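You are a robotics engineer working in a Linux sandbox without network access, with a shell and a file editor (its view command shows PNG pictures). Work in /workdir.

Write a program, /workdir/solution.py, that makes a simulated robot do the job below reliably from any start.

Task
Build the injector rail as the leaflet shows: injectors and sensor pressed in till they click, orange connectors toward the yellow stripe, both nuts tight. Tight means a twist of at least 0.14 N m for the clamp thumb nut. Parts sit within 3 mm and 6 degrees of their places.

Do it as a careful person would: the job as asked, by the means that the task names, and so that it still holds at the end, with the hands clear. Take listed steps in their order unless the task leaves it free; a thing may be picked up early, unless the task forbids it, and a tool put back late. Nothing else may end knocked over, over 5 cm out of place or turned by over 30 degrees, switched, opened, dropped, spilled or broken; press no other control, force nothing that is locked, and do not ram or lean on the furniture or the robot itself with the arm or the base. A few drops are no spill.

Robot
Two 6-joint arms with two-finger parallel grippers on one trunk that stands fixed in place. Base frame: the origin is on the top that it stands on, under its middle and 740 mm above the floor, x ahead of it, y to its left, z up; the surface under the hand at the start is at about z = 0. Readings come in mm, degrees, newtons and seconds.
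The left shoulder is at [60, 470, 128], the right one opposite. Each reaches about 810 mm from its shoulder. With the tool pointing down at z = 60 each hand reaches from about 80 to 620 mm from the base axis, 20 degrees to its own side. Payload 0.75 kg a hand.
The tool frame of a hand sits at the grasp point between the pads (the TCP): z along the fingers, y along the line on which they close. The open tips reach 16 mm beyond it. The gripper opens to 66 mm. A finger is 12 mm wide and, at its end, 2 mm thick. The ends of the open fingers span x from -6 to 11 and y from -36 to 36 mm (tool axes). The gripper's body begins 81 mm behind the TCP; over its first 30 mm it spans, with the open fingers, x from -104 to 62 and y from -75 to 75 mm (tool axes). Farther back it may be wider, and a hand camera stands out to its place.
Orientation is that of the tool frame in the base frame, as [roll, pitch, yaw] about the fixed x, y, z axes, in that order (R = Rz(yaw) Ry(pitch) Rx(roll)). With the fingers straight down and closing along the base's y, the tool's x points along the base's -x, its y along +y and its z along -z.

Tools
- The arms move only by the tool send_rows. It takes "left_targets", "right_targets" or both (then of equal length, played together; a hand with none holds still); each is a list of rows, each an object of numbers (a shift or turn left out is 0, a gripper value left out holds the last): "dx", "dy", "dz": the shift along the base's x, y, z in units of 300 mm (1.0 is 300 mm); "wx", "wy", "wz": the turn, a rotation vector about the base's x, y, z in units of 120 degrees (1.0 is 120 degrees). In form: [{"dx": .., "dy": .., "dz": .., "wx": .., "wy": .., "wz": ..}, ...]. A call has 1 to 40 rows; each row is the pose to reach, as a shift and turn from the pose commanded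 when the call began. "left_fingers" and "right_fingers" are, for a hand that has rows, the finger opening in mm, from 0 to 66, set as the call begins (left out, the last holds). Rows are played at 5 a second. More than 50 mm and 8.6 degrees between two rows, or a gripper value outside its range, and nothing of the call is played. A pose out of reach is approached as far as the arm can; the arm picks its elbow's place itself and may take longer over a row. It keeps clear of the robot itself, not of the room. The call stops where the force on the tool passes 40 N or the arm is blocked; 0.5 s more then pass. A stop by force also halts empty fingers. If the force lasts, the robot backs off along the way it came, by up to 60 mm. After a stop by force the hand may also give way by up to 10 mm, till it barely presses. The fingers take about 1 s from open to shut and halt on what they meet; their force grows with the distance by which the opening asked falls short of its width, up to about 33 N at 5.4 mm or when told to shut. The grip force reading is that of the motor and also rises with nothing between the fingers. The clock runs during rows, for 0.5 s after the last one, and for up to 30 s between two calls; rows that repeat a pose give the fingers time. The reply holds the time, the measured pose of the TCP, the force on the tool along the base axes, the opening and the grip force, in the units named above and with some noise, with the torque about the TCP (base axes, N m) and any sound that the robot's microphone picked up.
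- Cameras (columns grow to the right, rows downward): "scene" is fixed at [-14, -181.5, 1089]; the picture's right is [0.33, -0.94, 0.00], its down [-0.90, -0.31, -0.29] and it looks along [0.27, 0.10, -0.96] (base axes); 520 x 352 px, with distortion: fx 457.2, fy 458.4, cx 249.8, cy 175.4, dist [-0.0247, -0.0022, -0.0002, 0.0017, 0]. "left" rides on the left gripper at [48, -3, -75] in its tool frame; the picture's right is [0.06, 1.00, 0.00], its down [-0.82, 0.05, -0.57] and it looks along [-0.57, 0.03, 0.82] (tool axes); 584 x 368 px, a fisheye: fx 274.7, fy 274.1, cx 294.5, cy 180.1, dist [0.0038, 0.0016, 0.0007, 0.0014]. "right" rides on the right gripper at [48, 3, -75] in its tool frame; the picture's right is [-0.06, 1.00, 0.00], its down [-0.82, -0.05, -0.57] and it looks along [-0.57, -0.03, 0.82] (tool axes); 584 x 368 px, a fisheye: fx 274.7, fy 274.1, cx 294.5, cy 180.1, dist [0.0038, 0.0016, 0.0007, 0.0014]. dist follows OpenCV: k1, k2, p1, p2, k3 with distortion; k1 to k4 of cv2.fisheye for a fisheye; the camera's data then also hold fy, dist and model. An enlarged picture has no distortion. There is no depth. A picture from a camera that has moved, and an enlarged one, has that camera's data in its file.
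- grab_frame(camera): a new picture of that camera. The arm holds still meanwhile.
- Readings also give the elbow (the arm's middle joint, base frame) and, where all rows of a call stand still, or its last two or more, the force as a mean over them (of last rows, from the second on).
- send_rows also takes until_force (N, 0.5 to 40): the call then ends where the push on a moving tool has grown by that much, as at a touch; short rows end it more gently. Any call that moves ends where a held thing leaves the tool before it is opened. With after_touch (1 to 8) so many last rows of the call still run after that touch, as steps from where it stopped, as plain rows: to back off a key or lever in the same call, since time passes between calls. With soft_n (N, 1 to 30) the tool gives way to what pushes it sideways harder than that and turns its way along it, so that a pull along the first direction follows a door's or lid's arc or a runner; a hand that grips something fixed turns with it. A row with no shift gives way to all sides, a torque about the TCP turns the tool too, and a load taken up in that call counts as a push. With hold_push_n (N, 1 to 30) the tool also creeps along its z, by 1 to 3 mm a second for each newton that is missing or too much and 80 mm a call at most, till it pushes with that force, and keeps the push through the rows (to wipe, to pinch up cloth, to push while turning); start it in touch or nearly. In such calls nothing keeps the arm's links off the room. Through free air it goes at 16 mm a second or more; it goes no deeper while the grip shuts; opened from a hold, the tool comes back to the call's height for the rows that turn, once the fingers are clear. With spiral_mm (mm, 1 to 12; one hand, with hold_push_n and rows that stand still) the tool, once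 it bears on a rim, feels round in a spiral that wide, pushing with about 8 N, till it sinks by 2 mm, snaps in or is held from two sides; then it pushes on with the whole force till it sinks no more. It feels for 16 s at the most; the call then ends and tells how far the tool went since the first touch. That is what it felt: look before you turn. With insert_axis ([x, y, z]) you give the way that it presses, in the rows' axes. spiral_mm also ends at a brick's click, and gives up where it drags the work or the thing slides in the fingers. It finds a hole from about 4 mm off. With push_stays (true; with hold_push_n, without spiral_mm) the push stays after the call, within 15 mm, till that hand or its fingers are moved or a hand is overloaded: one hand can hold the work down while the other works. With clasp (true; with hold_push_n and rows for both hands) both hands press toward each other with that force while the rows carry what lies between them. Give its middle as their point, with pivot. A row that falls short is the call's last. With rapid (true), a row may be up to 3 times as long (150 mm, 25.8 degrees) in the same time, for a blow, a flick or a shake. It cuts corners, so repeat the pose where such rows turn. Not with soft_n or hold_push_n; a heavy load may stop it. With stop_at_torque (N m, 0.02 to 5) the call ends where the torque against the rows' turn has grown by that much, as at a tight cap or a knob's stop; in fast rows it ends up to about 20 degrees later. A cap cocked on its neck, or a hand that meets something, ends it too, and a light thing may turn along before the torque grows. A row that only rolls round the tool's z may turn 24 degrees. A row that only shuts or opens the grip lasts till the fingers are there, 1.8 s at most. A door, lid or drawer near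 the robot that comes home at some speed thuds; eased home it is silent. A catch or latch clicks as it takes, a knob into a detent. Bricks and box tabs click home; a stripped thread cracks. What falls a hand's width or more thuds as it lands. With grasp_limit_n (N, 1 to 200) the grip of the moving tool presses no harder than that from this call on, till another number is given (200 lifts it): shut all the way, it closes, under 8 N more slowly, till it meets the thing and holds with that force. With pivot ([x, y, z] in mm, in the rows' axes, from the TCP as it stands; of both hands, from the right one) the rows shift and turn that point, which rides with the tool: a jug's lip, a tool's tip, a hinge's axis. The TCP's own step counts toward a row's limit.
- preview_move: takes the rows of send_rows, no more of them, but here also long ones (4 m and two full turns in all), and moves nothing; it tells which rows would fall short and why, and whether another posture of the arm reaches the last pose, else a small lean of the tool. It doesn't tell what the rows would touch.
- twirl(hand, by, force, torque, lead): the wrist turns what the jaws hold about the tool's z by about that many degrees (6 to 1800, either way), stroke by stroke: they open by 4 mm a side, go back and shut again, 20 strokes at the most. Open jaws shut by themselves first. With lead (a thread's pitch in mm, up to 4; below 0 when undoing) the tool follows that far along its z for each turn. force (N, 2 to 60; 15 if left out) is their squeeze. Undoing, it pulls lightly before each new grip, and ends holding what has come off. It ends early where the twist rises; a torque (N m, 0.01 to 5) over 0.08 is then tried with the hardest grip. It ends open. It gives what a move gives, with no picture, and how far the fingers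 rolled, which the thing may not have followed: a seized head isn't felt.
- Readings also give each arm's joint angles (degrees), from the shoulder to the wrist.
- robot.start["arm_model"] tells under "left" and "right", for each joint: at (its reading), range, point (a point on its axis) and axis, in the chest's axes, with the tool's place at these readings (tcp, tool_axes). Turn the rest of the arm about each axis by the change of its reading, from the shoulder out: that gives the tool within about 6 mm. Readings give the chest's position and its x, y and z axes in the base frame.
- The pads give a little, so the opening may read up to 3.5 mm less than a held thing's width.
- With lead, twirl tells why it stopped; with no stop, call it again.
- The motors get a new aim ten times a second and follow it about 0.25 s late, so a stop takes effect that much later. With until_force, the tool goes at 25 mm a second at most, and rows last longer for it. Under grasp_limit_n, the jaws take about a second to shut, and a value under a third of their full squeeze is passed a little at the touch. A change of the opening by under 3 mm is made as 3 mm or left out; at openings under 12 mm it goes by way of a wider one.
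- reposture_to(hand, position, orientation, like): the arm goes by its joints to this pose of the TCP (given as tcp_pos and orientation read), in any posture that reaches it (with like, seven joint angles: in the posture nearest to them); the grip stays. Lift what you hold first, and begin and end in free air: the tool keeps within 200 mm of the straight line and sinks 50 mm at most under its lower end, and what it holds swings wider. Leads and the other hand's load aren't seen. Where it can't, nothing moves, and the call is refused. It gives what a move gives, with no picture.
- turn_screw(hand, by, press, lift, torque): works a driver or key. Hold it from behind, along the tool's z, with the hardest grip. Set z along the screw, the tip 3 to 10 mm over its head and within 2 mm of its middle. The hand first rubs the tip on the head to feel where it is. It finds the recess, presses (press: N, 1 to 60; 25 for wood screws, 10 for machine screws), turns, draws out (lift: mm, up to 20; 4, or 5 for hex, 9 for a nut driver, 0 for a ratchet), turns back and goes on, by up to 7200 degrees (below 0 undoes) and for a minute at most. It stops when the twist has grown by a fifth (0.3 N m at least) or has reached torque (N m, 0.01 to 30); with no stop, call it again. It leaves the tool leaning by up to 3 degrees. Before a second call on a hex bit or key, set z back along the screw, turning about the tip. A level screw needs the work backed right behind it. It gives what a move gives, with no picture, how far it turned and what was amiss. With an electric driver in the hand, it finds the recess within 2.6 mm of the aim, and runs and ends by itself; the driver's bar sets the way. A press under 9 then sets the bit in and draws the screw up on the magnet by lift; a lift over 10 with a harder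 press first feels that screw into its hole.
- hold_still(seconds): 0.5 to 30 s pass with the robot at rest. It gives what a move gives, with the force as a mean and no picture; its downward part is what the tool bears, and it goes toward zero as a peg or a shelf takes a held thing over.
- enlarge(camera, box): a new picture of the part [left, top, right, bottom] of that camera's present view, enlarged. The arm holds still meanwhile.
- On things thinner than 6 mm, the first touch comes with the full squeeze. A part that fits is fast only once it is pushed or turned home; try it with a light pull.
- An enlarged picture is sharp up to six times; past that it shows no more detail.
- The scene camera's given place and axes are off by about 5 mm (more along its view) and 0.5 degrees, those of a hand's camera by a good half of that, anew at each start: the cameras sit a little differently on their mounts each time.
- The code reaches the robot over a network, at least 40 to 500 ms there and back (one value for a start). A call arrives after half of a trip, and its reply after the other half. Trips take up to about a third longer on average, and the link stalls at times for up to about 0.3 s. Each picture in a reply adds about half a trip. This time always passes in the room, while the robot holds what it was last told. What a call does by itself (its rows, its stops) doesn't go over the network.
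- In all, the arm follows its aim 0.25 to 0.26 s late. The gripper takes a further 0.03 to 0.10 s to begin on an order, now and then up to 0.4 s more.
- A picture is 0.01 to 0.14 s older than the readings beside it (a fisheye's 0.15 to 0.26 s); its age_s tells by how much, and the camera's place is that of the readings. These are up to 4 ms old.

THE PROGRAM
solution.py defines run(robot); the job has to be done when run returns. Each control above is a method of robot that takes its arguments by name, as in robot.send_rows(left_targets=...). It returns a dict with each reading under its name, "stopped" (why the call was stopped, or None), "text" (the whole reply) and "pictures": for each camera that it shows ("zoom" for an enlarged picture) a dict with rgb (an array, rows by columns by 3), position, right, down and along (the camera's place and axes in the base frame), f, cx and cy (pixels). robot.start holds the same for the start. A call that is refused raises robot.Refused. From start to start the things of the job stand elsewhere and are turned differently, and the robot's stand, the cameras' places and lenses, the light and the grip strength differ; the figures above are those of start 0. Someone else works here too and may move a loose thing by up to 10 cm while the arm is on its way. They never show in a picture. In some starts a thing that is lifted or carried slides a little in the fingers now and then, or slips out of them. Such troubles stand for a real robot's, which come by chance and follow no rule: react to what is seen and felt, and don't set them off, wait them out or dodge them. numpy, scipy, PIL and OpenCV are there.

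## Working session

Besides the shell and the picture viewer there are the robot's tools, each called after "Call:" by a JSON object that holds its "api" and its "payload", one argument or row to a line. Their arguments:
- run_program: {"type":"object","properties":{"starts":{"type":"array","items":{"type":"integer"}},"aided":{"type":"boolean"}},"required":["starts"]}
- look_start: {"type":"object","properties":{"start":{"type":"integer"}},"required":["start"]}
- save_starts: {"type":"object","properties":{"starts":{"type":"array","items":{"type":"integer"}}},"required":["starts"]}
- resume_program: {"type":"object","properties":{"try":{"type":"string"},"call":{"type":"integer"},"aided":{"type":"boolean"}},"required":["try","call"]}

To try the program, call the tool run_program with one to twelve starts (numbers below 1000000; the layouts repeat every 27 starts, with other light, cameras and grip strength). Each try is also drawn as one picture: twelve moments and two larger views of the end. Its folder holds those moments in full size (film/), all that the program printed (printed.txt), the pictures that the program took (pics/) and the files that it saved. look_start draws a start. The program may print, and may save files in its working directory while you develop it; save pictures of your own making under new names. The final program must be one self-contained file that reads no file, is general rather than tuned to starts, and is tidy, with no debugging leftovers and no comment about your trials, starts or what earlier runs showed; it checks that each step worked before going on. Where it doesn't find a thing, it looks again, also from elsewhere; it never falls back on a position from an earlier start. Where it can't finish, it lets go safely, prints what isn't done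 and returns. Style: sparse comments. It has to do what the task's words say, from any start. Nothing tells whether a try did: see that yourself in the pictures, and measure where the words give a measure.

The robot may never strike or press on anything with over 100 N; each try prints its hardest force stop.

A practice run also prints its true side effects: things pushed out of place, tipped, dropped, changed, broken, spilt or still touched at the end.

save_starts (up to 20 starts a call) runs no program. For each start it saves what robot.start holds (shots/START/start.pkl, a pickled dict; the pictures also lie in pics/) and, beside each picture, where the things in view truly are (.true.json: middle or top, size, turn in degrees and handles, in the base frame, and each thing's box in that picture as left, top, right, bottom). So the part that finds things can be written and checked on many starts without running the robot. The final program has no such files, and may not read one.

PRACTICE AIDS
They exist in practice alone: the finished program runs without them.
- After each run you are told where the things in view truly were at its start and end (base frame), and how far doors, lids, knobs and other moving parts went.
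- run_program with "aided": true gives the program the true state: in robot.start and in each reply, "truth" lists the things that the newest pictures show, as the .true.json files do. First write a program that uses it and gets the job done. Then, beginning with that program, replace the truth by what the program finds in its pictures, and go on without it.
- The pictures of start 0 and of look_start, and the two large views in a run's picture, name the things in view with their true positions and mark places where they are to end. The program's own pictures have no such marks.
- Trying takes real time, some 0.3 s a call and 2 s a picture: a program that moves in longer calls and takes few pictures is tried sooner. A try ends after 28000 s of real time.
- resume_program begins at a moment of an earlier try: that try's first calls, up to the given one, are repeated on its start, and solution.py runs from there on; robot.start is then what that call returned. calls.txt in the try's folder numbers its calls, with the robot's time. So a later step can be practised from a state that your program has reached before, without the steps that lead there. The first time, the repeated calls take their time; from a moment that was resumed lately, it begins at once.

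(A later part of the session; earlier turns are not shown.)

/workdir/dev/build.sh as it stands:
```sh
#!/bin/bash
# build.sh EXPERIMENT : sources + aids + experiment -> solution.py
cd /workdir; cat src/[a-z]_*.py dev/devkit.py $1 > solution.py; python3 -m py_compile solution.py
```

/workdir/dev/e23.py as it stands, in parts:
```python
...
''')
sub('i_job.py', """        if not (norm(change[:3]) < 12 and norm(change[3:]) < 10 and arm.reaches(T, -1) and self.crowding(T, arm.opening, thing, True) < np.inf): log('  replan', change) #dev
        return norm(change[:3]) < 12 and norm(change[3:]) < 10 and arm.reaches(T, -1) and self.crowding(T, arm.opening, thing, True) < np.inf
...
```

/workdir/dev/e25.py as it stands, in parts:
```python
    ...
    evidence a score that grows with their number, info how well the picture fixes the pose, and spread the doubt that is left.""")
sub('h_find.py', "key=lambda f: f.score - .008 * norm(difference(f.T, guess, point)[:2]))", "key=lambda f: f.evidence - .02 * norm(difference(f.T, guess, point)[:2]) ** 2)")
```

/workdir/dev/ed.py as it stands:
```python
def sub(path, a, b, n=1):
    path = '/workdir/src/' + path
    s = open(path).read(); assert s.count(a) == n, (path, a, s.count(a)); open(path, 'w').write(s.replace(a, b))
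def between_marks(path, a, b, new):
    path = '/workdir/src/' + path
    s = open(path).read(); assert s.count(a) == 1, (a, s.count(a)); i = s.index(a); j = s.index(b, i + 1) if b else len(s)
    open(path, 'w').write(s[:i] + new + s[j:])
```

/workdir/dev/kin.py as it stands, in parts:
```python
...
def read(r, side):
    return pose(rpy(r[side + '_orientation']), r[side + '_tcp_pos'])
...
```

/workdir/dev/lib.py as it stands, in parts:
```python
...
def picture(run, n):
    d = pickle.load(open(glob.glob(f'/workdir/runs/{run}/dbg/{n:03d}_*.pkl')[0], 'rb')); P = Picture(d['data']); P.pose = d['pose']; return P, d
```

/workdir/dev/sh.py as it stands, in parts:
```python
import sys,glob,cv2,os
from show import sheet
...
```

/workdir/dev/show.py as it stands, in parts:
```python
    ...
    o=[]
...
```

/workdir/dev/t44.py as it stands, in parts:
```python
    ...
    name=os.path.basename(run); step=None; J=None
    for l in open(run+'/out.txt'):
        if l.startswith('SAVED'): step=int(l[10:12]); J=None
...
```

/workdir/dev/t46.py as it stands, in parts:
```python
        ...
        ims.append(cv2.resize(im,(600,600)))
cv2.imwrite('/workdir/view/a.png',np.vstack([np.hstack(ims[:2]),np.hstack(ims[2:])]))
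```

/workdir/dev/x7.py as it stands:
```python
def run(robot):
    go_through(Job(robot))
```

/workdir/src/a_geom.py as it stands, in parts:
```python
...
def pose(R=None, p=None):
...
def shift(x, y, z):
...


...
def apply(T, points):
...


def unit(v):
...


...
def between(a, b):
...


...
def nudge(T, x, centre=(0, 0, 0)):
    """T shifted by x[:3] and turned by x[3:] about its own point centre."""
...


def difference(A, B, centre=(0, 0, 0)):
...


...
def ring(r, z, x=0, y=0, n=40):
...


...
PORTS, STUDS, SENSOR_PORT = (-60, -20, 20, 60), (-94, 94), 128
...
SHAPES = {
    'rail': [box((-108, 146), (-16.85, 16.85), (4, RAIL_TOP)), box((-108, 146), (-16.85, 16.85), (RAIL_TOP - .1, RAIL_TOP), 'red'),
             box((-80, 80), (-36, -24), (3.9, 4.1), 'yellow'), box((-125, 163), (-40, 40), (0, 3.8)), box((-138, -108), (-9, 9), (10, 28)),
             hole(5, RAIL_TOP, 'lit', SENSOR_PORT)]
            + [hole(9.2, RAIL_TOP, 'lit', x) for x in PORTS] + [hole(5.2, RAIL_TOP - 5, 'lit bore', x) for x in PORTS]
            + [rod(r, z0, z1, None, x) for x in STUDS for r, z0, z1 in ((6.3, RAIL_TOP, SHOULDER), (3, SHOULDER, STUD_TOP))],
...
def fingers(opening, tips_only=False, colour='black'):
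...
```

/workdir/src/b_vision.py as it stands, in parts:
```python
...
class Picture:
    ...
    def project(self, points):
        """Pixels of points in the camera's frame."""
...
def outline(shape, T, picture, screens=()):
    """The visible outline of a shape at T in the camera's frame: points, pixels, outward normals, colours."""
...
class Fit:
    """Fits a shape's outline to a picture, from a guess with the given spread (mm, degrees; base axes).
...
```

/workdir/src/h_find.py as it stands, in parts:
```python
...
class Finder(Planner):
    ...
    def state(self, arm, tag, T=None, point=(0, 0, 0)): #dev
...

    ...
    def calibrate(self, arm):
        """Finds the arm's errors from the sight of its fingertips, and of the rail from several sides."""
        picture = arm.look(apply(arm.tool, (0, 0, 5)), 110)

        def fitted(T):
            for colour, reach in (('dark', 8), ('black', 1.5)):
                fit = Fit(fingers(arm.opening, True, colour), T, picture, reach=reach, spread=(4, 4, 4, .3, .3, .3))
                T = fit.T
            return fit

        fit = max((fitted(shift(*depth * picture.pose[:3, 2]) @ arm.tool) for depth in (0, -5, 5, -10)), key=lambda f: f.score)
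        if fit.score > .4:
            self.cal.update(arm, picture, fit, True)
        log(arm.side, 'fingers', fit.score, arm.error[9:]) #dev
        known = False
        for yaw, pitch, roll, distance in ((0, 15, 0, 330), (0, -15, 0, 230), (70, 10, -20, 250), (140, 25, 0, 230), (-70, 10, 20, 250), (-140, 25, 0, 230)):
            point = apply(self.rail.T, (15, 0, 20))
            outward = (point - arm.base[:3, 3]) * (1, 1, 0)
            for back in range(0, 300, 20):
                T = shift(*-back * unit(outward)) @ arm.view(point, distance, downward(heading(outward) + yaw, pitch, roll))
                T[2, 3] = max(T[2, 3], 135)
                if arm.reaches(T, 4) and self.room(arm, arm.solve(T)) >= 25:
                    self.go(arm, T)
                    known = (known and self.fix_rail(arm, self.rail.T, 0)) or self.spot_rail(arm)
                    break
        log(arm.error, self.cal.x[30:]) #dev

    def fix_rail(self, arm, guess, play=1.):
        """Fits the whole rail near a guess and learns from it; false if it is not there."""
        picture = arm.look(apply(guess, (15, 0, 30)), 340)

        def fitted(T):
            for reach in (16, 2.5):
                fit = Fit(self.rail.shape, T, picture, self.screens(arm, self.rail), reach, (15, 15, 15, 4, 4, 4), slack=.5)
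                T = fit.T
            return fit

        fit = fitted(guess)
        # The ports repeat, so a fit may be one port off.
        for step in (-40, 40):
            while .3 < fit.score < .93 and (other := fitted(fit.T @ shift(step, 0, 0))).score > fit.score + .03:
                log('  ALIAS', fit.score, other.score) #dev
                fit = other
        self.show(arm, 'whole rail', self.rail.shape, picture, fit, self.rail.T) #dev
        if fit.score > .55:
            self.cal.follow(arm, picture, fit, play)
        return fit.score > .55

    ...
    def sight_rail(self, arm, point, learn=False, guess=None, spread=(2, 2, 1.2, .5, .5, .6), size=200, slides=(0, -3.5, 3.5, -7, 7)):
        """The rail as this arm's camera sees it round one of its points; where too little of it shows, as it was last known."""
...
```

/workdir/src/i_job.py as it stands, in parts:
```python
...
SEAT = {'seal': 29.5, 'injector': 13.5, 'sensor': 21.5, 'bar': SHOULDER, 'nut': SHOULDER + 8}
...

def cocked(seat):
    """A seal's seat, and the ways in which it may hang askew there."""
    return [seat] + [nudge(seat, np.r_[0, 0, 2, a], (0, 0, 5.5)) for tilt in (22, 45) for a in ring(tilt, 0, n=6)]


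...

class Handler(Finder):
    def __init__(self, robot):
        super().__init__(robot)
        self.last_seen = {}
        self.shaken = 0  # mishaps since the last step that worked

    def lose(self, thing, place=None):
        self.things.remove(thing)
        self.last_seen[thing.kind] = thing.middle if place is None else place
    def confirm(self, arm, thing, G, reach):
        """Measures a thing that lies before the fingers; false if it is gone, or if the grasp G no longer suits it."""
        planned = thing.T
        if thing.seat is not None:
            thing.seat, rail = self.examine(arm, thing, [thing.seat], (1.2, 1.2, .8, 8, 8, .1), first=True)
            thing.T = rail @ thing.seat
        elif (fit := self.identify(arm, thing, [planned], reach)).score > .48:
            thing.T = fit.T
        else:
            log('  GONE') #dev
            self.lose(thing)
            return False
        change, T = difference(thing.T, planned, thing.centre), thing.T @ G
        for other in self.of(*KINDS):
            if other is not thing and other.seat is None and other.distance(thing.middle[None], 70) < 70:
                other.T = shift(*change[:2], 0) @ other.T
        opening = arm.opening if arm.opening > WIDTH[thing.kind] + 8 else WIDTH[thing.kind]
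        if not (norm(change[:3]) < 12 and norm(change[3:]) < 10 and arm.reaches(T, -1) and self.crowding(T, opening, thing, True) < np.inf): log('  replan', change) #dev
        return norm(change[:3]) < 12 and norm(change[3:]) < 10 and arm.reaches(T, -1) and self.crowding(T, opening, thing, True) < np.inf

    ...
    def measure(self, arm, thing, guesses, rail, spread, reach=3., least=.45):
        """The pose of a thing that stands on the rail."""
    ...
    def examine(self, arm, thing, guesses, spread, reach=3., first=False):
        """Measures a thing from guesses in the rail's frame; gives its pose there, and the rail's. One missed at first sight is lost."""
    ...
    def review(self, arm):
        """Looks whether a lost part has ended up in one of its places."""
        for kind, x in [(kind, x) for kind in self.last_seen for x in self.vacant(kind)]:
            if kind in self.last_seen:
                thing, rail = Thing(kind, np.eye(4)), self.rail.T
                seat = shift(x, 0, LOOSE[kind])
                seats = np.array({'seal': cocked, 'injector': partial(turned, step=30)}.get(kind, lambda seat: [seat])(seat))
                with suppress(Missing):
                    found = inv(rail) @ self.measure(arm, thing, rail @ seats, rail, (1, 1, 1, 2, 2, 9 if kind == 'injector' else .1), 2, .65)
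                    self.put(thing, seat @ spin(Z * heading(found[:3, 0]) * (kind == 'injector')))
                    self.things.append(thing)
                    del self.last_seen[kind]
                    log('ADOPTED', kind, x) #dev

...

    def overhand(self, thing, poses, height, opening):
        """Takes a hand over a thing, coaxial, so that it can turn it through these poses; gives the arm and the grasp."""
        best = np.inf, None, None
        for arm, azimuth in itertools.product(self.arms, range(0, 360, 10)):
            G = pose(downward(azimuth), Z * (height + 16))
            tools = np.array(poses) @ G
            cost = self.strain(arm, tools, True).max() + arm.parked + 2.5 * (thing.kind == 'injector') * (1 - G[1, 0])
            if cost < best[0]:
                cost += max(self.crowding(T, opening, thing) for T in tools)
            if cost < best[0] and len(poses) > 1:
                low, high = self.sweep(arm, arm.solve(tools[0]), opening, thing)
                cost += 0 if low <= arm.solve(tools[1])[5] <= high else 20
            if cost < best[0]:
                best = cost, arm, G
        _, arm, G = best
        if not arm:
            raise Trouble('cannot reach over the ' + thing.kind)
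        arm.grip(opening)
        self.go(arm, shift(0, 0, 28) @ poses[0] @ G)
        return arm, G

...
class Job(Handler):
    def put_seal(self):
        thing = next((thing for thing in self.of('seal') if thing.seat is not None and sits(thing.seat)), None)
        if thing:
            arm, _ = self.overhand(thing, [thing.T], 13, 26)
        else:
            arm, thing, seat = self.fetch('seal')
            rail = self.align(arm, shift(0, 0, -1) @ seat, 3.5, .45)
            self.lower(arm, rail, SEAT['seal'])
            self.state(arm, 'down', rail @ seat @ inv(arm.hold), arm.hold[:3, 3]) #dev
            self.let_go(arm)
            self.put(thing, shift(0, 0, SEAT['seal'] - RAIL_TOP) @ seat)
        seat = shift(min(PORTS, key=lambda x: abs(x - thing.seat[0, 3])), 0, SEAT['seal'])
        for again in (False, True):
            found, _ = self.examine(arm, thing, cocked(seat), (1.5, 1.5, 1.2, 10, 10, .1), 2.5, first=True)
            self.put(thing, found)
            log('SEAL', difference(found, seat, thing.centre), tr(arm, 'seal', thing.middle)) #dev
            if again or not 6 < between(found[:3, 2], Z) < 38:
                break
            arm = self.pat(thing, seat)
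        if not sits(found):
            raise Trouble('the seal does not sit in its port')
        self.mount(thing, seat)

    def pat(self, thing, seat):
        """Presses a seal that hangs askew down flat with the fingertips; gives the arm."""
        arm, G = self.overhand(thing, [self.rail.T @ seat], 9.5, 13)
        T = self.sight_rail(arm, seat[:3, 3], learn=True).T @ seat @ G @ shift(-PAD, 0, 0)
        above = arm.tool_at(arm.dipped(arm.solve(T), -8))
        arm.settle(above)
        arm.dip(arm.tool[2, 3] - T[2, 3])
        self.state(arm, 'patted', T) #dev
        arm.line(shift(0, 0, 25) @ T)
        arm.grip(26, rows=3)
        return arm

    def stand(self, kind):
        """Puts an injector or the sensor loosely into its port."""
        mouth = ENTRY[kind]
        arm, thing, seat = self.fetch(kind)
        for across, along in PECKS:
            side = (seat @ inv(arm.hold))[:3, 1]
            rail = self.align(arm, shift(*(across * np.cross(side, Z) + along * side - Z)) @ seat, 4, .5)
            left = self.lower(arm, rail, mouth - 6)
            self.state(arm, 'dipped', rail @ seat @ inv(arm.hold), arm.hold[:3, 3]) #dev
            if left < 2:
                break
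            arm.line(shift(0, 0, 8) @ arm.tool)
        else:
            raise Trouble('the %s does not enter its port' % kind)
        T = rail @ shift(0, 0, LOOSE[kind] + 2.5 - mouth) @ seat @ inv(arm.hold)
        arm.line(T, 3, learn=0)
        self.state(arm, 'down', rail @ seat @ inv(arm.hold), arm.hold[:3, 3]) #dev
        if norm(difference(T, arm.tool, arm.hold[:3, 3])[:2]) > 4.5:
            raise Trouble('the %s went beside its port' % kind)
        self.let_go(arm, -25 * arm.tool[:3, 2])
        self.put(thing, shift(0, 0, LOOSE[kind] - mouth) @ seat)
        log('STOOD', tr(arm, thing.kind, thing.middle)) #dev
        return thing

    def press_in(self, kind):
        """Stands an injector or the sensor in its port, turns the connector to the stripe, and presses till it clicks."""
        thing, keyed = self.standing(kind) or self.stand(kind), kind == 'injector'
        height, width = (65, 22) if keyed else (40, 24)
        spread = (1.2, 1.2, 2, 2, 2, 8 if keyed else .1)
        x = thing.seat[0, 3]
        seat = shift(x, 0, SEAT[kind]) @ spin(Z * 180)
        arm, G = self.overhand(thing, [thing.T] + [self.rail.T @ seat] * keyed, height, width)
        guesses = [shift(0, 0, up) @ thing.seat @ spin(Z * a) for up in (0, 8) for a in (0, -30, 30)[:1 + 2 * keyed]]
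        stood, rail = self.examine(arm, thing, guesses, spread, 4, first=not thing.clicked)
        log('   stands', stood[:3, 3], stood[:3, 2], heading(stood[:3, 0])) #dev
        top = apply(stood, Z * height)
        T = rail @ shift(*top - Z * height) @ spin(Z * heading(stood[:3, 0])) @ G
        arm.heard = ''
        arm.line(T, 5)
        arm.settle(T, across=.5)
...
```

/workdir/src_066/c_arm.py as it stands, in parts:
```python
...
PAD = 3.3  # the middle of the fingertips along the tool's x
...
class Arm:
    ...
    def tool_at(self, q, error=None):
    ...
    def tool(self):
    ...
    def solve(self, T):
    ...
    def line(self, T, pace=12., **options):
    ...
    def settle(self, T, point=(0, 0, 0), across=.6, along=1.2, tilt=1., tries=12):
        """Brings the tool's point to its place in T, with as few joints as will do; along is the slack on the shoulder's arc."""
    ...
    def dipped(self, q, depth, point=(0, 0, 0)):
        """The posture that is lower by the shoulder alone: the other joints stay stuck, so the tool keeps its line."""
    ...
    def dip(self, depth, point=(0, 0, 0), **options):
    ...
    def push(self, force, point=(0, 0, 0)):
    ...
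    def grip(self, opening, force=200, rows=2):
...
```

```bash
cd /workdir/dev; cat > t47.py <<'E'
from lib import *
import re
ims=[]
def hyps(seat,tilts,n): return [seat] + [nudge(seat, np.r_[0, 0, 2, a], (0, 0, 5.5)) for tilt in tilts for a in ring(tilt, 0, n=n)]
for run in sorted(glob.glob('/workdir/runs/0[56]*_start*')):
    name=os.path.basename(run)
    if name[:3] not in ('057','066'): continue
    txt=open(run+'/out.txt').read().split('\n')
    for i,l in enumerate(txt):
        m=re.match(r'  #(\d+) set seal (\S+) (\d+)',l)
        if not m or int(m[3])>90: continue
        # review pictures come between the rail sight and the next =====
        j=i
        while j<len(txt) and txt[j].startswith(('  #','ADOPTED')): j+=1
        if not txt[j].startswith('====='): continue
        n=int(m[1]); P,d=picture(name,n); tool,rail=d['screens'][0],None
        k=i
        while 'whole rail' not in txt[k]: k-=1
        R=picture(name,int(re.match(r'  #(\d+)',txt[k])[1]))[1]['items'][0]
        S=inv(R)@d['items'][0]; x=min(PORTS,key=lambda x:abs(x-S[0,3])); seat=shift(x,0,29.5)
        scr=[(fingers(66),tool),(SHAPES['rail'],R)]
        row=''
        for tilts,nn,sp in (((22,45),6,2),((22,45),6,10),((25,50,75),8,10)):
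            t0=time.time()
            f=max((Fit(SHAPES['seal'],R@h,P,scr,2,(1,1,1,sp,sp,.1),slack=.35) for h in hyps(seat,tilts,nn)),key=lambda f:f.score)
            row+=' | %.2f tilt %2.0f %s %.1fs'%(f.score,between(f.T[:3,2],Z),apply(inv(R)@f.T,(0,0,5.5))-(x,0,35),time.time()-t0)
        print(name,n,x,m[2],row)
        im=np.ascontiguousarray(P.rgb[:,:,::-1])
        for u,v in outline(SHAPES['seal'],inv(P.pose)@f.T,P,[(s,inv(P.pose)@T) for s,T in scr])[1]: cv2.circle(im,(int(u),int(v)),1,(0,255,255),-1)
        c=P.project(apply(inv(P.pose)@f.T,(0,0,5.5)))[0]; h=25*P.f/norm(P.pose[:3,3]-f.T[:3,3])
        im=cv2.warpAffine(im,np.array([[80/h,0,80-c[0]*80/h],[0,80/h,80-c[1]*80/h]]),(160,160))
        cv2.putText(im,'%s %d %.2f'%(name[9:],n,f.score),(2,12),0,.45,(255,255,255),1); ims.append(im)
ims=ims[:48]
while len(ims)%8: ims.append(0*ims[0])
cv2.imwrite('/workdir/view/a.png',np.vstack([np.hstack(ims[i:i+8]) for i in range(0,len(ims),8)]))
E
python3 t47.py
```

```text
057_start23 87 60 0.85  | 0.85 tilt 22 [-0.86  0.24  1.78] 0.2s | 0.92 tilt 19 [-0.79  0.36  1.71] 0.1s | 0.96 tilt 18 [-0.75  0.46  1.94] 0.2s
057_start23 92 60 0.77  | 0.77 tilt 22 [0.02 0.31 2.01] 0.2s | 0.99 tilt 18 [-0.76  0.02  1.98] 0.1s | 0.91 tilt 20 [-0.82 -0.12  1.73] 0.2s
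057_start23 97 60 0.82  | 0.81 tilt 22 [0.36 0.11 2.03] 0.2s | 1.00 tilt 16 [-0.37  0.01  1.9 ] 0.1s | 0.94 tilt 19 [-0.47 -0.31  1.77] 0.3s
057_start23 102 60 0.80  | 0.80 tilt 22 [0.63 0.29 2.03] 0.2s | 1.00 tilt 16 [-0.12  0.06  1.92] 0.1s | 0.95 tilt 20 [-0.05 -0.15  1.91] 0.3s
057_start23 107 60 0.78  | 0.77 tilt  1 [-0.41  0.77  0.06] 0.2s | 0.94 tilt 19 [-0.19 -0.07  1.83] 0.1s | 0.94 tilt 19 [-0.21 -0.09  1.82] 0.2s
057_start25 133 20 0.42  | 0.42 tilt 22 [ 0.02 -0.51  1.99] 0.2s | 0.47 tilt 14 [2.14 0.94 1.63] 0.1s | 0.47 tilt 15 [2.5  0.02 1.57] 0.3s
057_start6 121 -20 0.38  | 0.44 tilt 22 [ 1.11 -0.12  1.88] 0.2s | 0.46 tilt 19 [1.89 0.68 1.57] 0.1s | 0.42 tilt 21 [1.64 0.22 1.63] 0.2s
057_start6 129 -20 0.42  | 0.47 tilt 22 [ 1.21 -0.15  1.86] 0.1s | 0.44 tilt 23 [-0.24  0.6   1.98] 0.1s | 0.44 tilt 24 [ 0.82 -0.25  1.84] 0.2s
057_start6 138 -20 0.45  | 0.45 tilt 22 [-1.   -1.03  1.95] 0.2s | 0.49 tilt 17 [-0.88 -0.8   1.89] 0.1s | 0.47 tilt 18 [-0.73 -1.08  1.86] 0.3s
057_start6 146 -20 0.45  | 0.45 tilt 22 [0.24 1.21 2.03] 0.2s | 0.47 tilt 15 [ 0.15 -1.49  1.83] 0.1s | 0.47 tilt 19 [-0.67  0.72  1.93] 0.3s
057_start6 156 -20 0.41  | 0.44 tilt 22 [1.22 0.04 1.86] 0.2s | 0.47 tilt 18 [-0.19  2.04  1.78] 0.1s | 0.43 tilt 24 [ 0.85 -0.12  1.83] 0.3s
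057_start6 168 -20 0.45  | 0.44 tilt 22 [-0.92 -1.06  1.97] 0.2s | 0.46 tilt 15 [ 1.29 -0.88  1.84] 0.2s | 0.48 tilt 19 [-0.63  0.72  1.94] 0.3s
057_start6 184 -20 0.45  | 0.45 tilt 22 [-1.04 -1.08  1.97] 0.2s | 0.49 tilt 15 [ 1.27 -0.9   1.85] 0.1s | 0.47 tilt 17 [ 1.12 -1.24  1.82] 0.3s
066_start42 89 -60 0.72  | 0.75 tilt  1 [ 1.04  0.58 -0.33] 0.2s | 0.88 tilt 28 [-0.52  0.46  1.73] 0.1s | 0.86 tilt 27 [-0.49  0.29  1.81] 0.2s
066_start42 112 -60 0.39  | 0.37 tilt 45 [ 0.1  -0.26  1.99] 0.1s | 0.41 tilt 42 [ 0.23 -0.21  1.95] 0.1s | 0.37 tilt 47 [-0.33  0.72  2.06] 0.2s
066_start42 113 -20 0.38  | 0.41 tilt 22 [ 0.55 -0.03  1.93] 0.2s | 0.48 tilt 51 [0.01 0.39 2.08] 0.1s | 0.94 tilt 72 [-0.15  0.48  2.01] 0.2s
066_start42 114 20 0.49  | 0.51 tilt 22 [0.29 1.14 1.93] 0.2s | 0.72 tilt 27 [0.16 0.66 1.97] 0.1s | 0.95 tilt 48 [-0.17  0.74  1.88] 0.3s
066_start42 150 20 0.50  | 0.47 tilt 45 [0.48 0.4  1.94] 0.2s | 0.73 tilt 49 [0.46 0.42 1.99] 0.1s | 0.97 tilt 48 [0.44 0.14 1.88] 0.3s
066_start42 194 20 0.53  | 0.54 tilt 22 [ 0.07 -0.25  2.  ] 0.2s | 0.80 tilt 50 [-0.09  0.38  1.98] 0.1s | 0.96 tilt 49 [-0.16  0.39  1.9 ] 0.3s
066_start42 228 20 0.53  | 0.53 tilt 45 [ 1.73 -1.    1.98] 0.2s | 0.84 tilt 49 [ 1.7  -1.09  1.93] 0.1s | 0.94 tilt 49 [ 1.66 -1.16  1.92] 0.2s
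066_start42 272 20 0.53  | 0.50 tilt 22 [ 1.46 -0.6   2.  ] 0.2s | 0.88 tilt 48 [ 1.05 -0.99  1.97] 0.1s | 0.97 tilt 49 [ 1.01 -1.06  1.95] 0.2s
066_start42 312 20 0.51  | 0.53 tilt 45 [-0.05 -0.41  1.97] 0.2s | 0.59 tilt 46 [-0.16 -0.11  1.98] 0.1s | 0.97 tilt 49 [-0.21 -0.31  1.83] 0.2s
066_start42 375 20 0.52  | 0.53 tilt 22 [ 0.06 -0.5   2.05] 0.2s | 0.80 tilt 49 [-0.14  0.03  1.98] 0.1s | 0.96 tilt 49 [-0.19 -0.02  1.92] 0.2s
066_start42 415 20 0.52  | 0.52 tilt 45 [ 0.22 -0.09  1.96] 0.1s | 0.88 tilt 49 [0.05 0.55 1.95] 0.1s | 0.99 tilt 48 [-0.01  0.48  1.89] 0.2s
```

View /workdir/view/a.png

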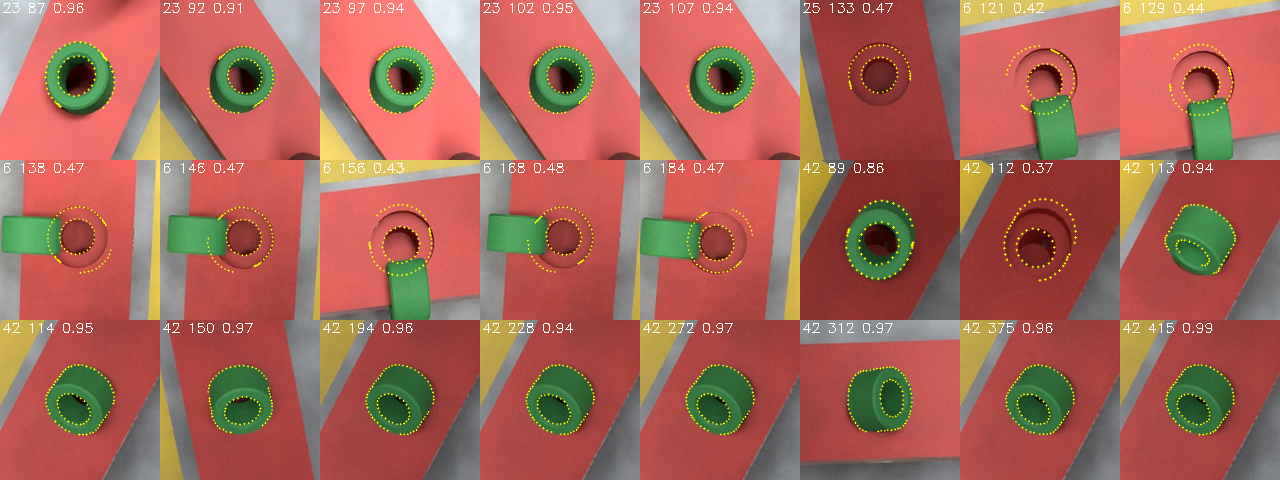

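```bash
cd /workdir; sed -n 160,186p runs/066_start42/out.txt | cut -c1-200; echo ...;  sed -n 277,300p runs/066_start42/out.txt | cut -c1-200; echo ...; sed -n 323,334p runs/066_start42/out.txt | cut -c1-200; cd dev; python3 sh.py 066_start42 "[129,131,133,134,146,148,150]" 4 300
```

```text
===== seal 4
plan seal direct right 7.3 [281.82  31.22  37.03] [ 62.53  32.74  79.87  11.99  52.27 141.86] [-0.02  0.33 -0.95] -> [278.86 -89.37  33.91] [ 63.43  30.02  82.2   -6.9   78.75 147.28] [ 0.02 -0.21 -0.
  #81 rail 0.70 352 [ 1.16 -3.03 -0.2   0.15 -0.09 -0.16] yellow 0.8 red 0.9 lit 0.3
  #82 set seal 0.99 203 [ 0.23 -3.51 -0.49  1.52  1.28 -0.  ] green 1.0 lit green 1.0
  replan [ 0.89 -6.12 -0.81  1.6   1.12 -0.14]
plan seal relay right 5.7 [280.23 -54.03  38.68] [ 57.82  19.3  102.43  16.05  41.46 -42.13] [ 0.01  0.37 -0.93] -> [120.   0.   0.] [ 74.6   24.51 102.93  28.41  40.89 108.99] [-0.23  0.34 -0.91]
  #83 rail 0.95 362 [-2.08 -0.23  0.91  0.05 -0.12 -0.1 ] yellow 1.0 red 1.0 lit 0.8
  #84 set seal 1.00 175 [-0.81  4.66 -2.25  0.66 -0.33  0.  ] green 1.0 lit green 1.0
  replan [-1.85  3.62 -1.56  0.71 -0.4  -0.2 ]
plan seal relay left 0.0 [384.66  85.15   5.51] [-49.59  36.41  76.44   1.42  70.09 148.91] [-0.  0. -1.] -> [120.   0.   0.] [-82.44  31.92  84.52   1.42  66.5   56.32] [ 0.  0. -1.]
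  #85 seal 1.00 149 [-2.61 -6.32  0.21  0.04 -0.14  0.  ] green 1.0 lit green 1.0
      touch 0.70 0.37 0.46 [-1.   1.5  9.3]
      touch 1.05 0.37 0.81 [-1.5 -1.5 11.7]
  LEVEL left seal 0.3652598241855074 seen 0.2 [382.05  78.84   5.73]
  #86 seal 1.00 185 [ 0.38 -0.32 -0.03 -0.03  0.01 -0.  ] green 1.0 lit green 1.0
  t438 at [-0.59  0.17 -0.2  -0.42  0.04 -0.01] F [ 2.6 -4.8  0.1] open 29.2 0.1 
  t440 gripped [-0.21  0.16  0.3  -0.4  -0.17 -0.01] F [-1.2  1.7 -0.6] open 15.0 3.0 
     firm 0.84 slid 0.93 [-0.48  0.3  -0.05  0.01 -3.07  0.  ]
  #87 hold 0.93 151 [-0.55 -0.11  0.04  1.09  2.87 -0.01] green 1.0 lit green 0.9
      touch 0.70 -0.62 0.35 [-0.3  3.1  5. ]
      touch 1.05 -2.40 0.48 [0.  9.8 5.8]
      touch 1.40 -2.70 0.80 [ 0.7  5.3 10.2]
  STOP stopped in row 2 (left hand): the held thing left the tool; the commanded pose is now the measured one [-0.7  2.5 -0.2] [-0.22, -0.03, -0.05]
TROUBLE Stopped('the left arm was stopped: stopped in row 2 (left hand): the held thing left the tool; the commanded pose is now the measured one')
      touch 0.70 -2.54 0.34 [ 0.9 -0.8  5.4]
      touch 1.05 -2.64 0.68 [-2.6  3.  10.6]
  t476 laid [-1.02  0.53 -4.69  0.7  -0.01 -0.06] F [ 1.  -1.6 -0.7] open 14.8 2.1 
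...
===== seal 2
plan seal relay left 2.7 [280.51 -12.25  36.66] [-66.61  46.75  50.74   5.14  91.11  31.98] [ 0.02  0.11 -0.99] -> [120.   0.   0.] [-66.3   53.07  58.6  -36.71 102.94 129.09] [-0.73  0.17 -0.66]
  #128 rail 0.80 390 [-0.02 -0.98 -0.05  0.04 -0.15  0.05] lit 0.8 lit green 0.4 red 1.0 green 0.4 yellow 1.0
  #129 set seal 0.55 196 [ 1.19 -0.28 -0.17 -1.77 11.41  0.03] green 0.5 lit green 0.7
  replan [ 0.87 -1.3  -0.22 -1.73 11.27  0.07]
plan seal relay left 4.7 [281.39 -13.55  36.43] [-65.7   44.76  54.25   3.06  87.24  24.95] [ 0.    0.06 -1.  ] -> [120.   0.   0.] [-66.56  53.85  57.04 -36.2  104.23 129.5 ] [-0.73  0.19 -0.66]
  #130 rail 0.80 378 [ 0.05 -0.54 -0.68  0.   -0.25 -0.02] lit 0.8 lit green 0.4 red 1.0 green 0.4 yellow 1.0
  #131 set seal 0.51 201 [-0.07 -0.11  0.42 -0.97 -1.52  0.  ] green 0.5 lit green 0.6
  #132 rail 0.80 390 [-0.26 -0.37  0.29 -0.12 -0.17 -0.  ] lit 0.8 lit green 0.5 red 1.0 green 0.4 yellow 1.0
  #133 set seal 0.45 198 [-0.26  0.69 -0.3   2.6  -0.92  0.01] green 0.5 lit green 0.4
  t784 at [-0.25 -0.37  0.38 -0.19 -0.23  0.08] F [ 3.1 -5.8  0.5] open 29.5 0.1 
  t786 gripped [ 0.05 -0.17  0.36 -0.09 -0.33  0.06] F [ 2.5 -5.4 -0.1] open 14.8 1.6 
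     firm 0.25 slid 0.53 [-0.53  0.34  2.32  0.01 12.72 -0.04]
  #134 hold 0.53 161 [ 0.41 -0.35 -2.34 12.69 -0.69  0.54] green 0.9 lit green 0.0
      touch 0.70 -2.24 0.01 [ 1.6 -2.3  2.1]
      touch 1.05 -7.89 -0.34 [-2.4  6.3  3.4]
      touch 1.40 -8.42 -0.06 [ 1.4 -0.5  2.3]
      touch 1.75 -9.34 0.18 [-2.4  9.1  6.6]
      touch 2.10 -10.15 0.43 [-4.2 11.7  8.3]
      touch 2.45 -10.07 0.79 [-3.6  7.4 12.2]
  t808 laid [ 0.03  1.42 -9.56  0.66  0.83 -0.83] F [-4.8  9.   0.8] open 14.8 1.4 
plan seal direct right 1.7 [120.    0.    5.5] [ 82.58  32.43  84.35  -0.19  63.87 110.97] [ 0.  0. -1.] -> [281.26 -12.12  33.9 ] [ 64.91  36.94  69.4   -0.19  74.32 -70.25] [ 0.  0. -1.]
  #135 seal 1.00 148 [ 3.62 -3.9  -0.81 -0.09 -0.04  0.  ] green 1.0 lit green 1.0
      touch 0.70 4.45 0.68 [ -1.1 -10.5   9.6]
...
===== seal 1
plan seal relay right 2.7 [281.85 -53.38  36.44] [ 62.85  30.83  80.43  -1.5   71.96 153.73] [-0.   -0.05 -1.  ] -> [ 270. -300.    0.] [   3.48    7.28  147.84   69.14   54.06 -149.39] [-0.05  0.75 -
  #145 rail 0.77 309 [ 0.66 -3.57 -0.51  0.18 -0.15 -0.44] lit 0.5 lit green 0.5 red 1.0 green 0.6 yellow 1.0
  #146 set seal 0.84 206 [ 0.23 -1.53  0.04 -0.76  0.46  0.  ] green 1.0 lit green 0.6
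  #147 rail 0.78 322 [ 0.24 -1.46 -0.36  0.2  -0.1  -0.12] lit 0.6 lit green 0.6 red 1.0 green 0.6 yellow 1.0
  #148 set seal 0.78 210 [-0.02  0.3  -0.23 -0.49  0.18  0.  ] green 1.0 lit green 0.4
  BLOCKED [3.84 3.92 3.93 4.05 3.93] [1.6 3.6 6.1]
  t906 at [ 0.74  1.22  3.14  0.59 -0.11 -0.11] F [1.6 3.6 6.1] open 28.6 0.1 
  t908 gripped [-0.05  2.12  2.85  0.99 -0.12 -0.11] F [2.2 3.9 4.5] open 15.4 2.3 
TROUBLE Trouble('the seal is not in the fingers')
  #149 whole rail 0.89 322 [-1.76  4.1  -1.87  0.5  -0.02  0.14] lit 0.9 lit green 0.6 red 1.0 green 0.8 yellow 1.0
  #150 set seal 0.50 57 [-0.04  0.2   0.04 -0.02 -0.06 -0.  ] green 0.9 lit green 0.0
/workdir/runs/066_start42 7
```

View /workdir/view/a.png

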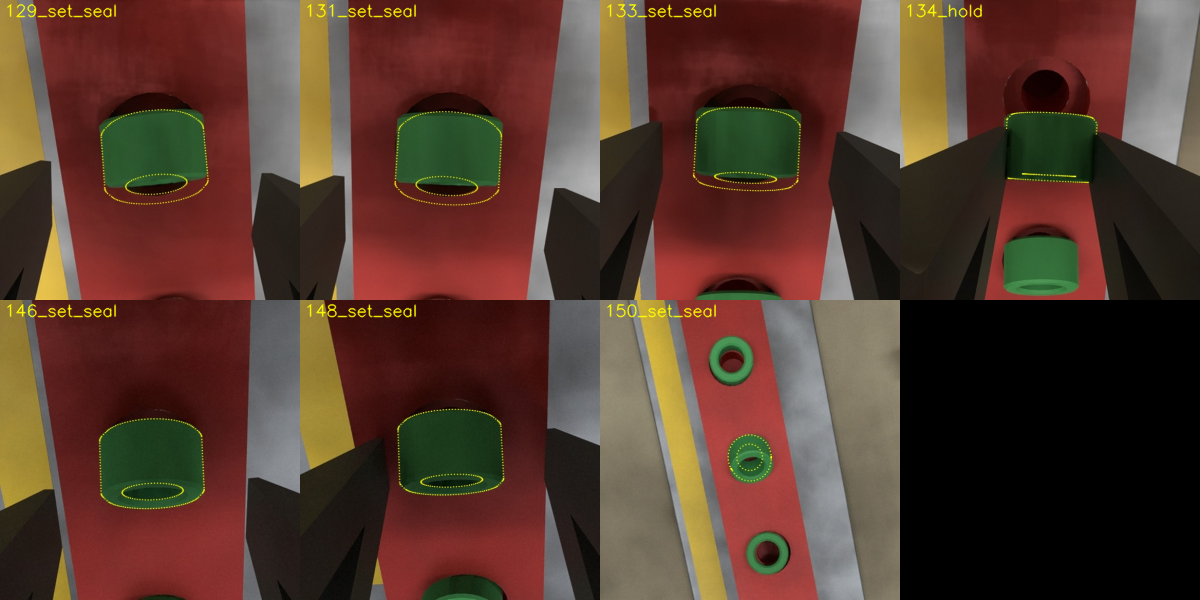

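```bash
cd /workdir/dev; python3 - <<'E'
from ed import *
between_marks('i_job.py', 'def cocked(seat):', 'class Handler(Finder):', '''def port_seat(seat):
    return shift(min(PORTS, key=lambda x: abs(x - seat[0, 3])), 0, SEAT['seal'])


def cocked(seat):
    """A seal's seat in the nearest port, and the ways in which it may hang askew there."""
    seat = port_seat(seat)
    return [seat] + [nudge(seat, np.r_[0, 0, 2, a], (0, 0, 5.5)) for tilt in (25, 50, 75) for a in ring(tilt, 0, n=8)]


def sits(seat):
    return between(seat[:3, 2], Z) < 12 and norm(difference(seat, port_seat(seat), (0, 0, 5.5))[:3]) < 3


''')
sub('i_job.py', "self.examine(arm, thing, [thing.seat], (1.2, 1.2, .8, 8, 8, .1), first=True)", "self.examine(arm, thing, [thing.seat] + cocked(thing.seat), (1.2, 1.2, .8, 8, 8, .1), first=True)")
sub('i_job.py', """                with suppress(Missing):
                    found = inv(rail) @ self.measure(arm, thing, rail @ seats, rail, (1, 1, 1, 2, 2, 9 if kind == 'injector' else .1), 2, .65)
""", """                tilt, yaw = 10 if kind == 'seal' else 2, 9 if kind == 'injector' else .1
                with suppress(Missing):
                    found = inv(rail) @ self.measure(arm, thing, rail @ seats, rail, (1, 1, 1, tilt, tilt, yaw), 2, .65)
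""")
sub('i_job.py', '''    def overhand(self, thing, poses, height, opening):
        """Takes a hand over a thing, coaxial, so that it can turn it through these poses; gives the arm and the grasp."""
''', '''    def overhand(self, thing, poses, height, opening, aversion=lambda G: 0):
        """Takes a hand over a thing, coaxial, so that it can turn it through these poses; gives the arm and the grasp."""
''')
sub('i_job.py', "+ arm.parked + 2.5 * (thing.kind == 'injector') * (1 - G[1, 0])", "+ arm.parked + aversion(G)")
sub('i_job.py', "[self.rail.T @ seat] * keyed, height, width)", "[self.rail.T @ seat] * keyed, height, width, lambda G: 2.5 * keyed * (1 - G[1, 0]))")
sub('i_job.py', "        seat = shift(min(PORTS, key=lambda x: abs(x - thing.seat[0, 3])), 0, SEAT['seal'])\n", "        seat = port_seat(thing.seat)\n")
between_marks('i_job.py', '    def pat(self, thing, seat):', '    def stand(self, kind):', '''    def pat(self, thing, seat):
        """Presses a seal that hangs askew down flat, with a fingertip on its high side; gives the arm."""
        lean = thing.seat[:3, 2] * (1, 1, 0)
        arm, G = self.overhand(thing, [self.rail.T @ seat], 9.5, 13, lambda G: 6 * abs(G[:3, 0] @ unit(lean)))
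        T = self.sight_rail(arm, seat[:3, 3], learn=True).T @ shift(*4 * lean) @ seat @ G @ shift(-PAD, 0, 0)
        arm.settle(arm.tool_at(arm.dipped(arm.solve(T), -10)))
        arm.dip(arm.tool[2, 3] - T[2, 3])
        arm.push(7)
        self.state(arm, 'patted', T) #dev
        arm.line(shift(0, 0, 25) @ T)
        arm.grip(26, rows=3)
        return arm

''')
sub('h_find.py', "for depth in (0, -5, 5, -10))", "for depth in (0, -5, 5, -10, 10))")
E
grep -n "def dip" -A3 ../src/c_arm.py; grep -h -B1 -A3 "patted" ../runs/066_*/out.txt ../runs/057_*/out.txt | grep "SEAL\|patted" | cut -c1-150; grep -h "^SEAL" ../runs/066_*/out.txt | wc -l
```

```text
218:    def dipped(self, q, depth, point=(0, 0, 0)):
219-        """The posture that is lower by the shoulder alone: the other joints stay stuck, so the tool keeps its line."""
220-        return q - SHOULDER_JOINT * depth / self.jacobian(q, point)[2, 1]
221-
222:    def dip(self, depth, point=(0, 0, 0), **options):
223-        self.drive([self.dipped(self.q, depth, point)], pace=2.5, learn=0, **options)
224-
225-    def touch(self, points):
  t248 patted [ 1.42 -0.15  0.81  0.36 -0.22 -0.03] F [3.5 3.5 2. ] open 13.4 0.1 
SEAL [-0.19  0.37 -0.76 -0.87 -0.63  0.  ] ([280.0, -10.0, 35.0], -98.0, 0)
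  t470 patted [-0.04  0.48  0.94  0.21  0.55 -0.05] F [0.8 2.9 0.3] open 12.8 0.0 
SEAL [ 0.14  0.05 -1.42  0.28  0.9   0.  ] ([280.0, -90.0, 35.0], -4.0, 0)
  t364 patted [ 0.21  0.13  0.04 -0.    0.63  0.09] F [ 0.1 -0.6 -2.5] open 13.2 0.0 
SEAL [ 0.02 -0.31 -0.84 -1.1  -1.37  0.  ] ([260.0, -275.0, 35.0], -83.0, 0)
  t519 patted [ 0.4   0.33  0.39  0.08 -0.22  0.26] F [-0.8 -0.2 -0.6] open 13.2 0.1 
SEAL [-0.45  0.01 -1.58  0.08  0.98  0.  ] ([221.0, -278.0, 35.0], -153.0, 0)
  t226 patted [ 1.06  0.02  3.29  0.06 -0.24  0.09] F [-0.2 -1.4  2.8] open 12.9 0.1 
SEAL [-0.63 -0.2   2.12 -3.36 30.87 -3.6 ] ([280.0, 30.0, 37.0], -1.0, 31)
59
```

```bash
cd /workdir; bash dev/build.sh dev/x7.py; rm -rf src_067; cp -r src src_067
```

```text
(no output)
```

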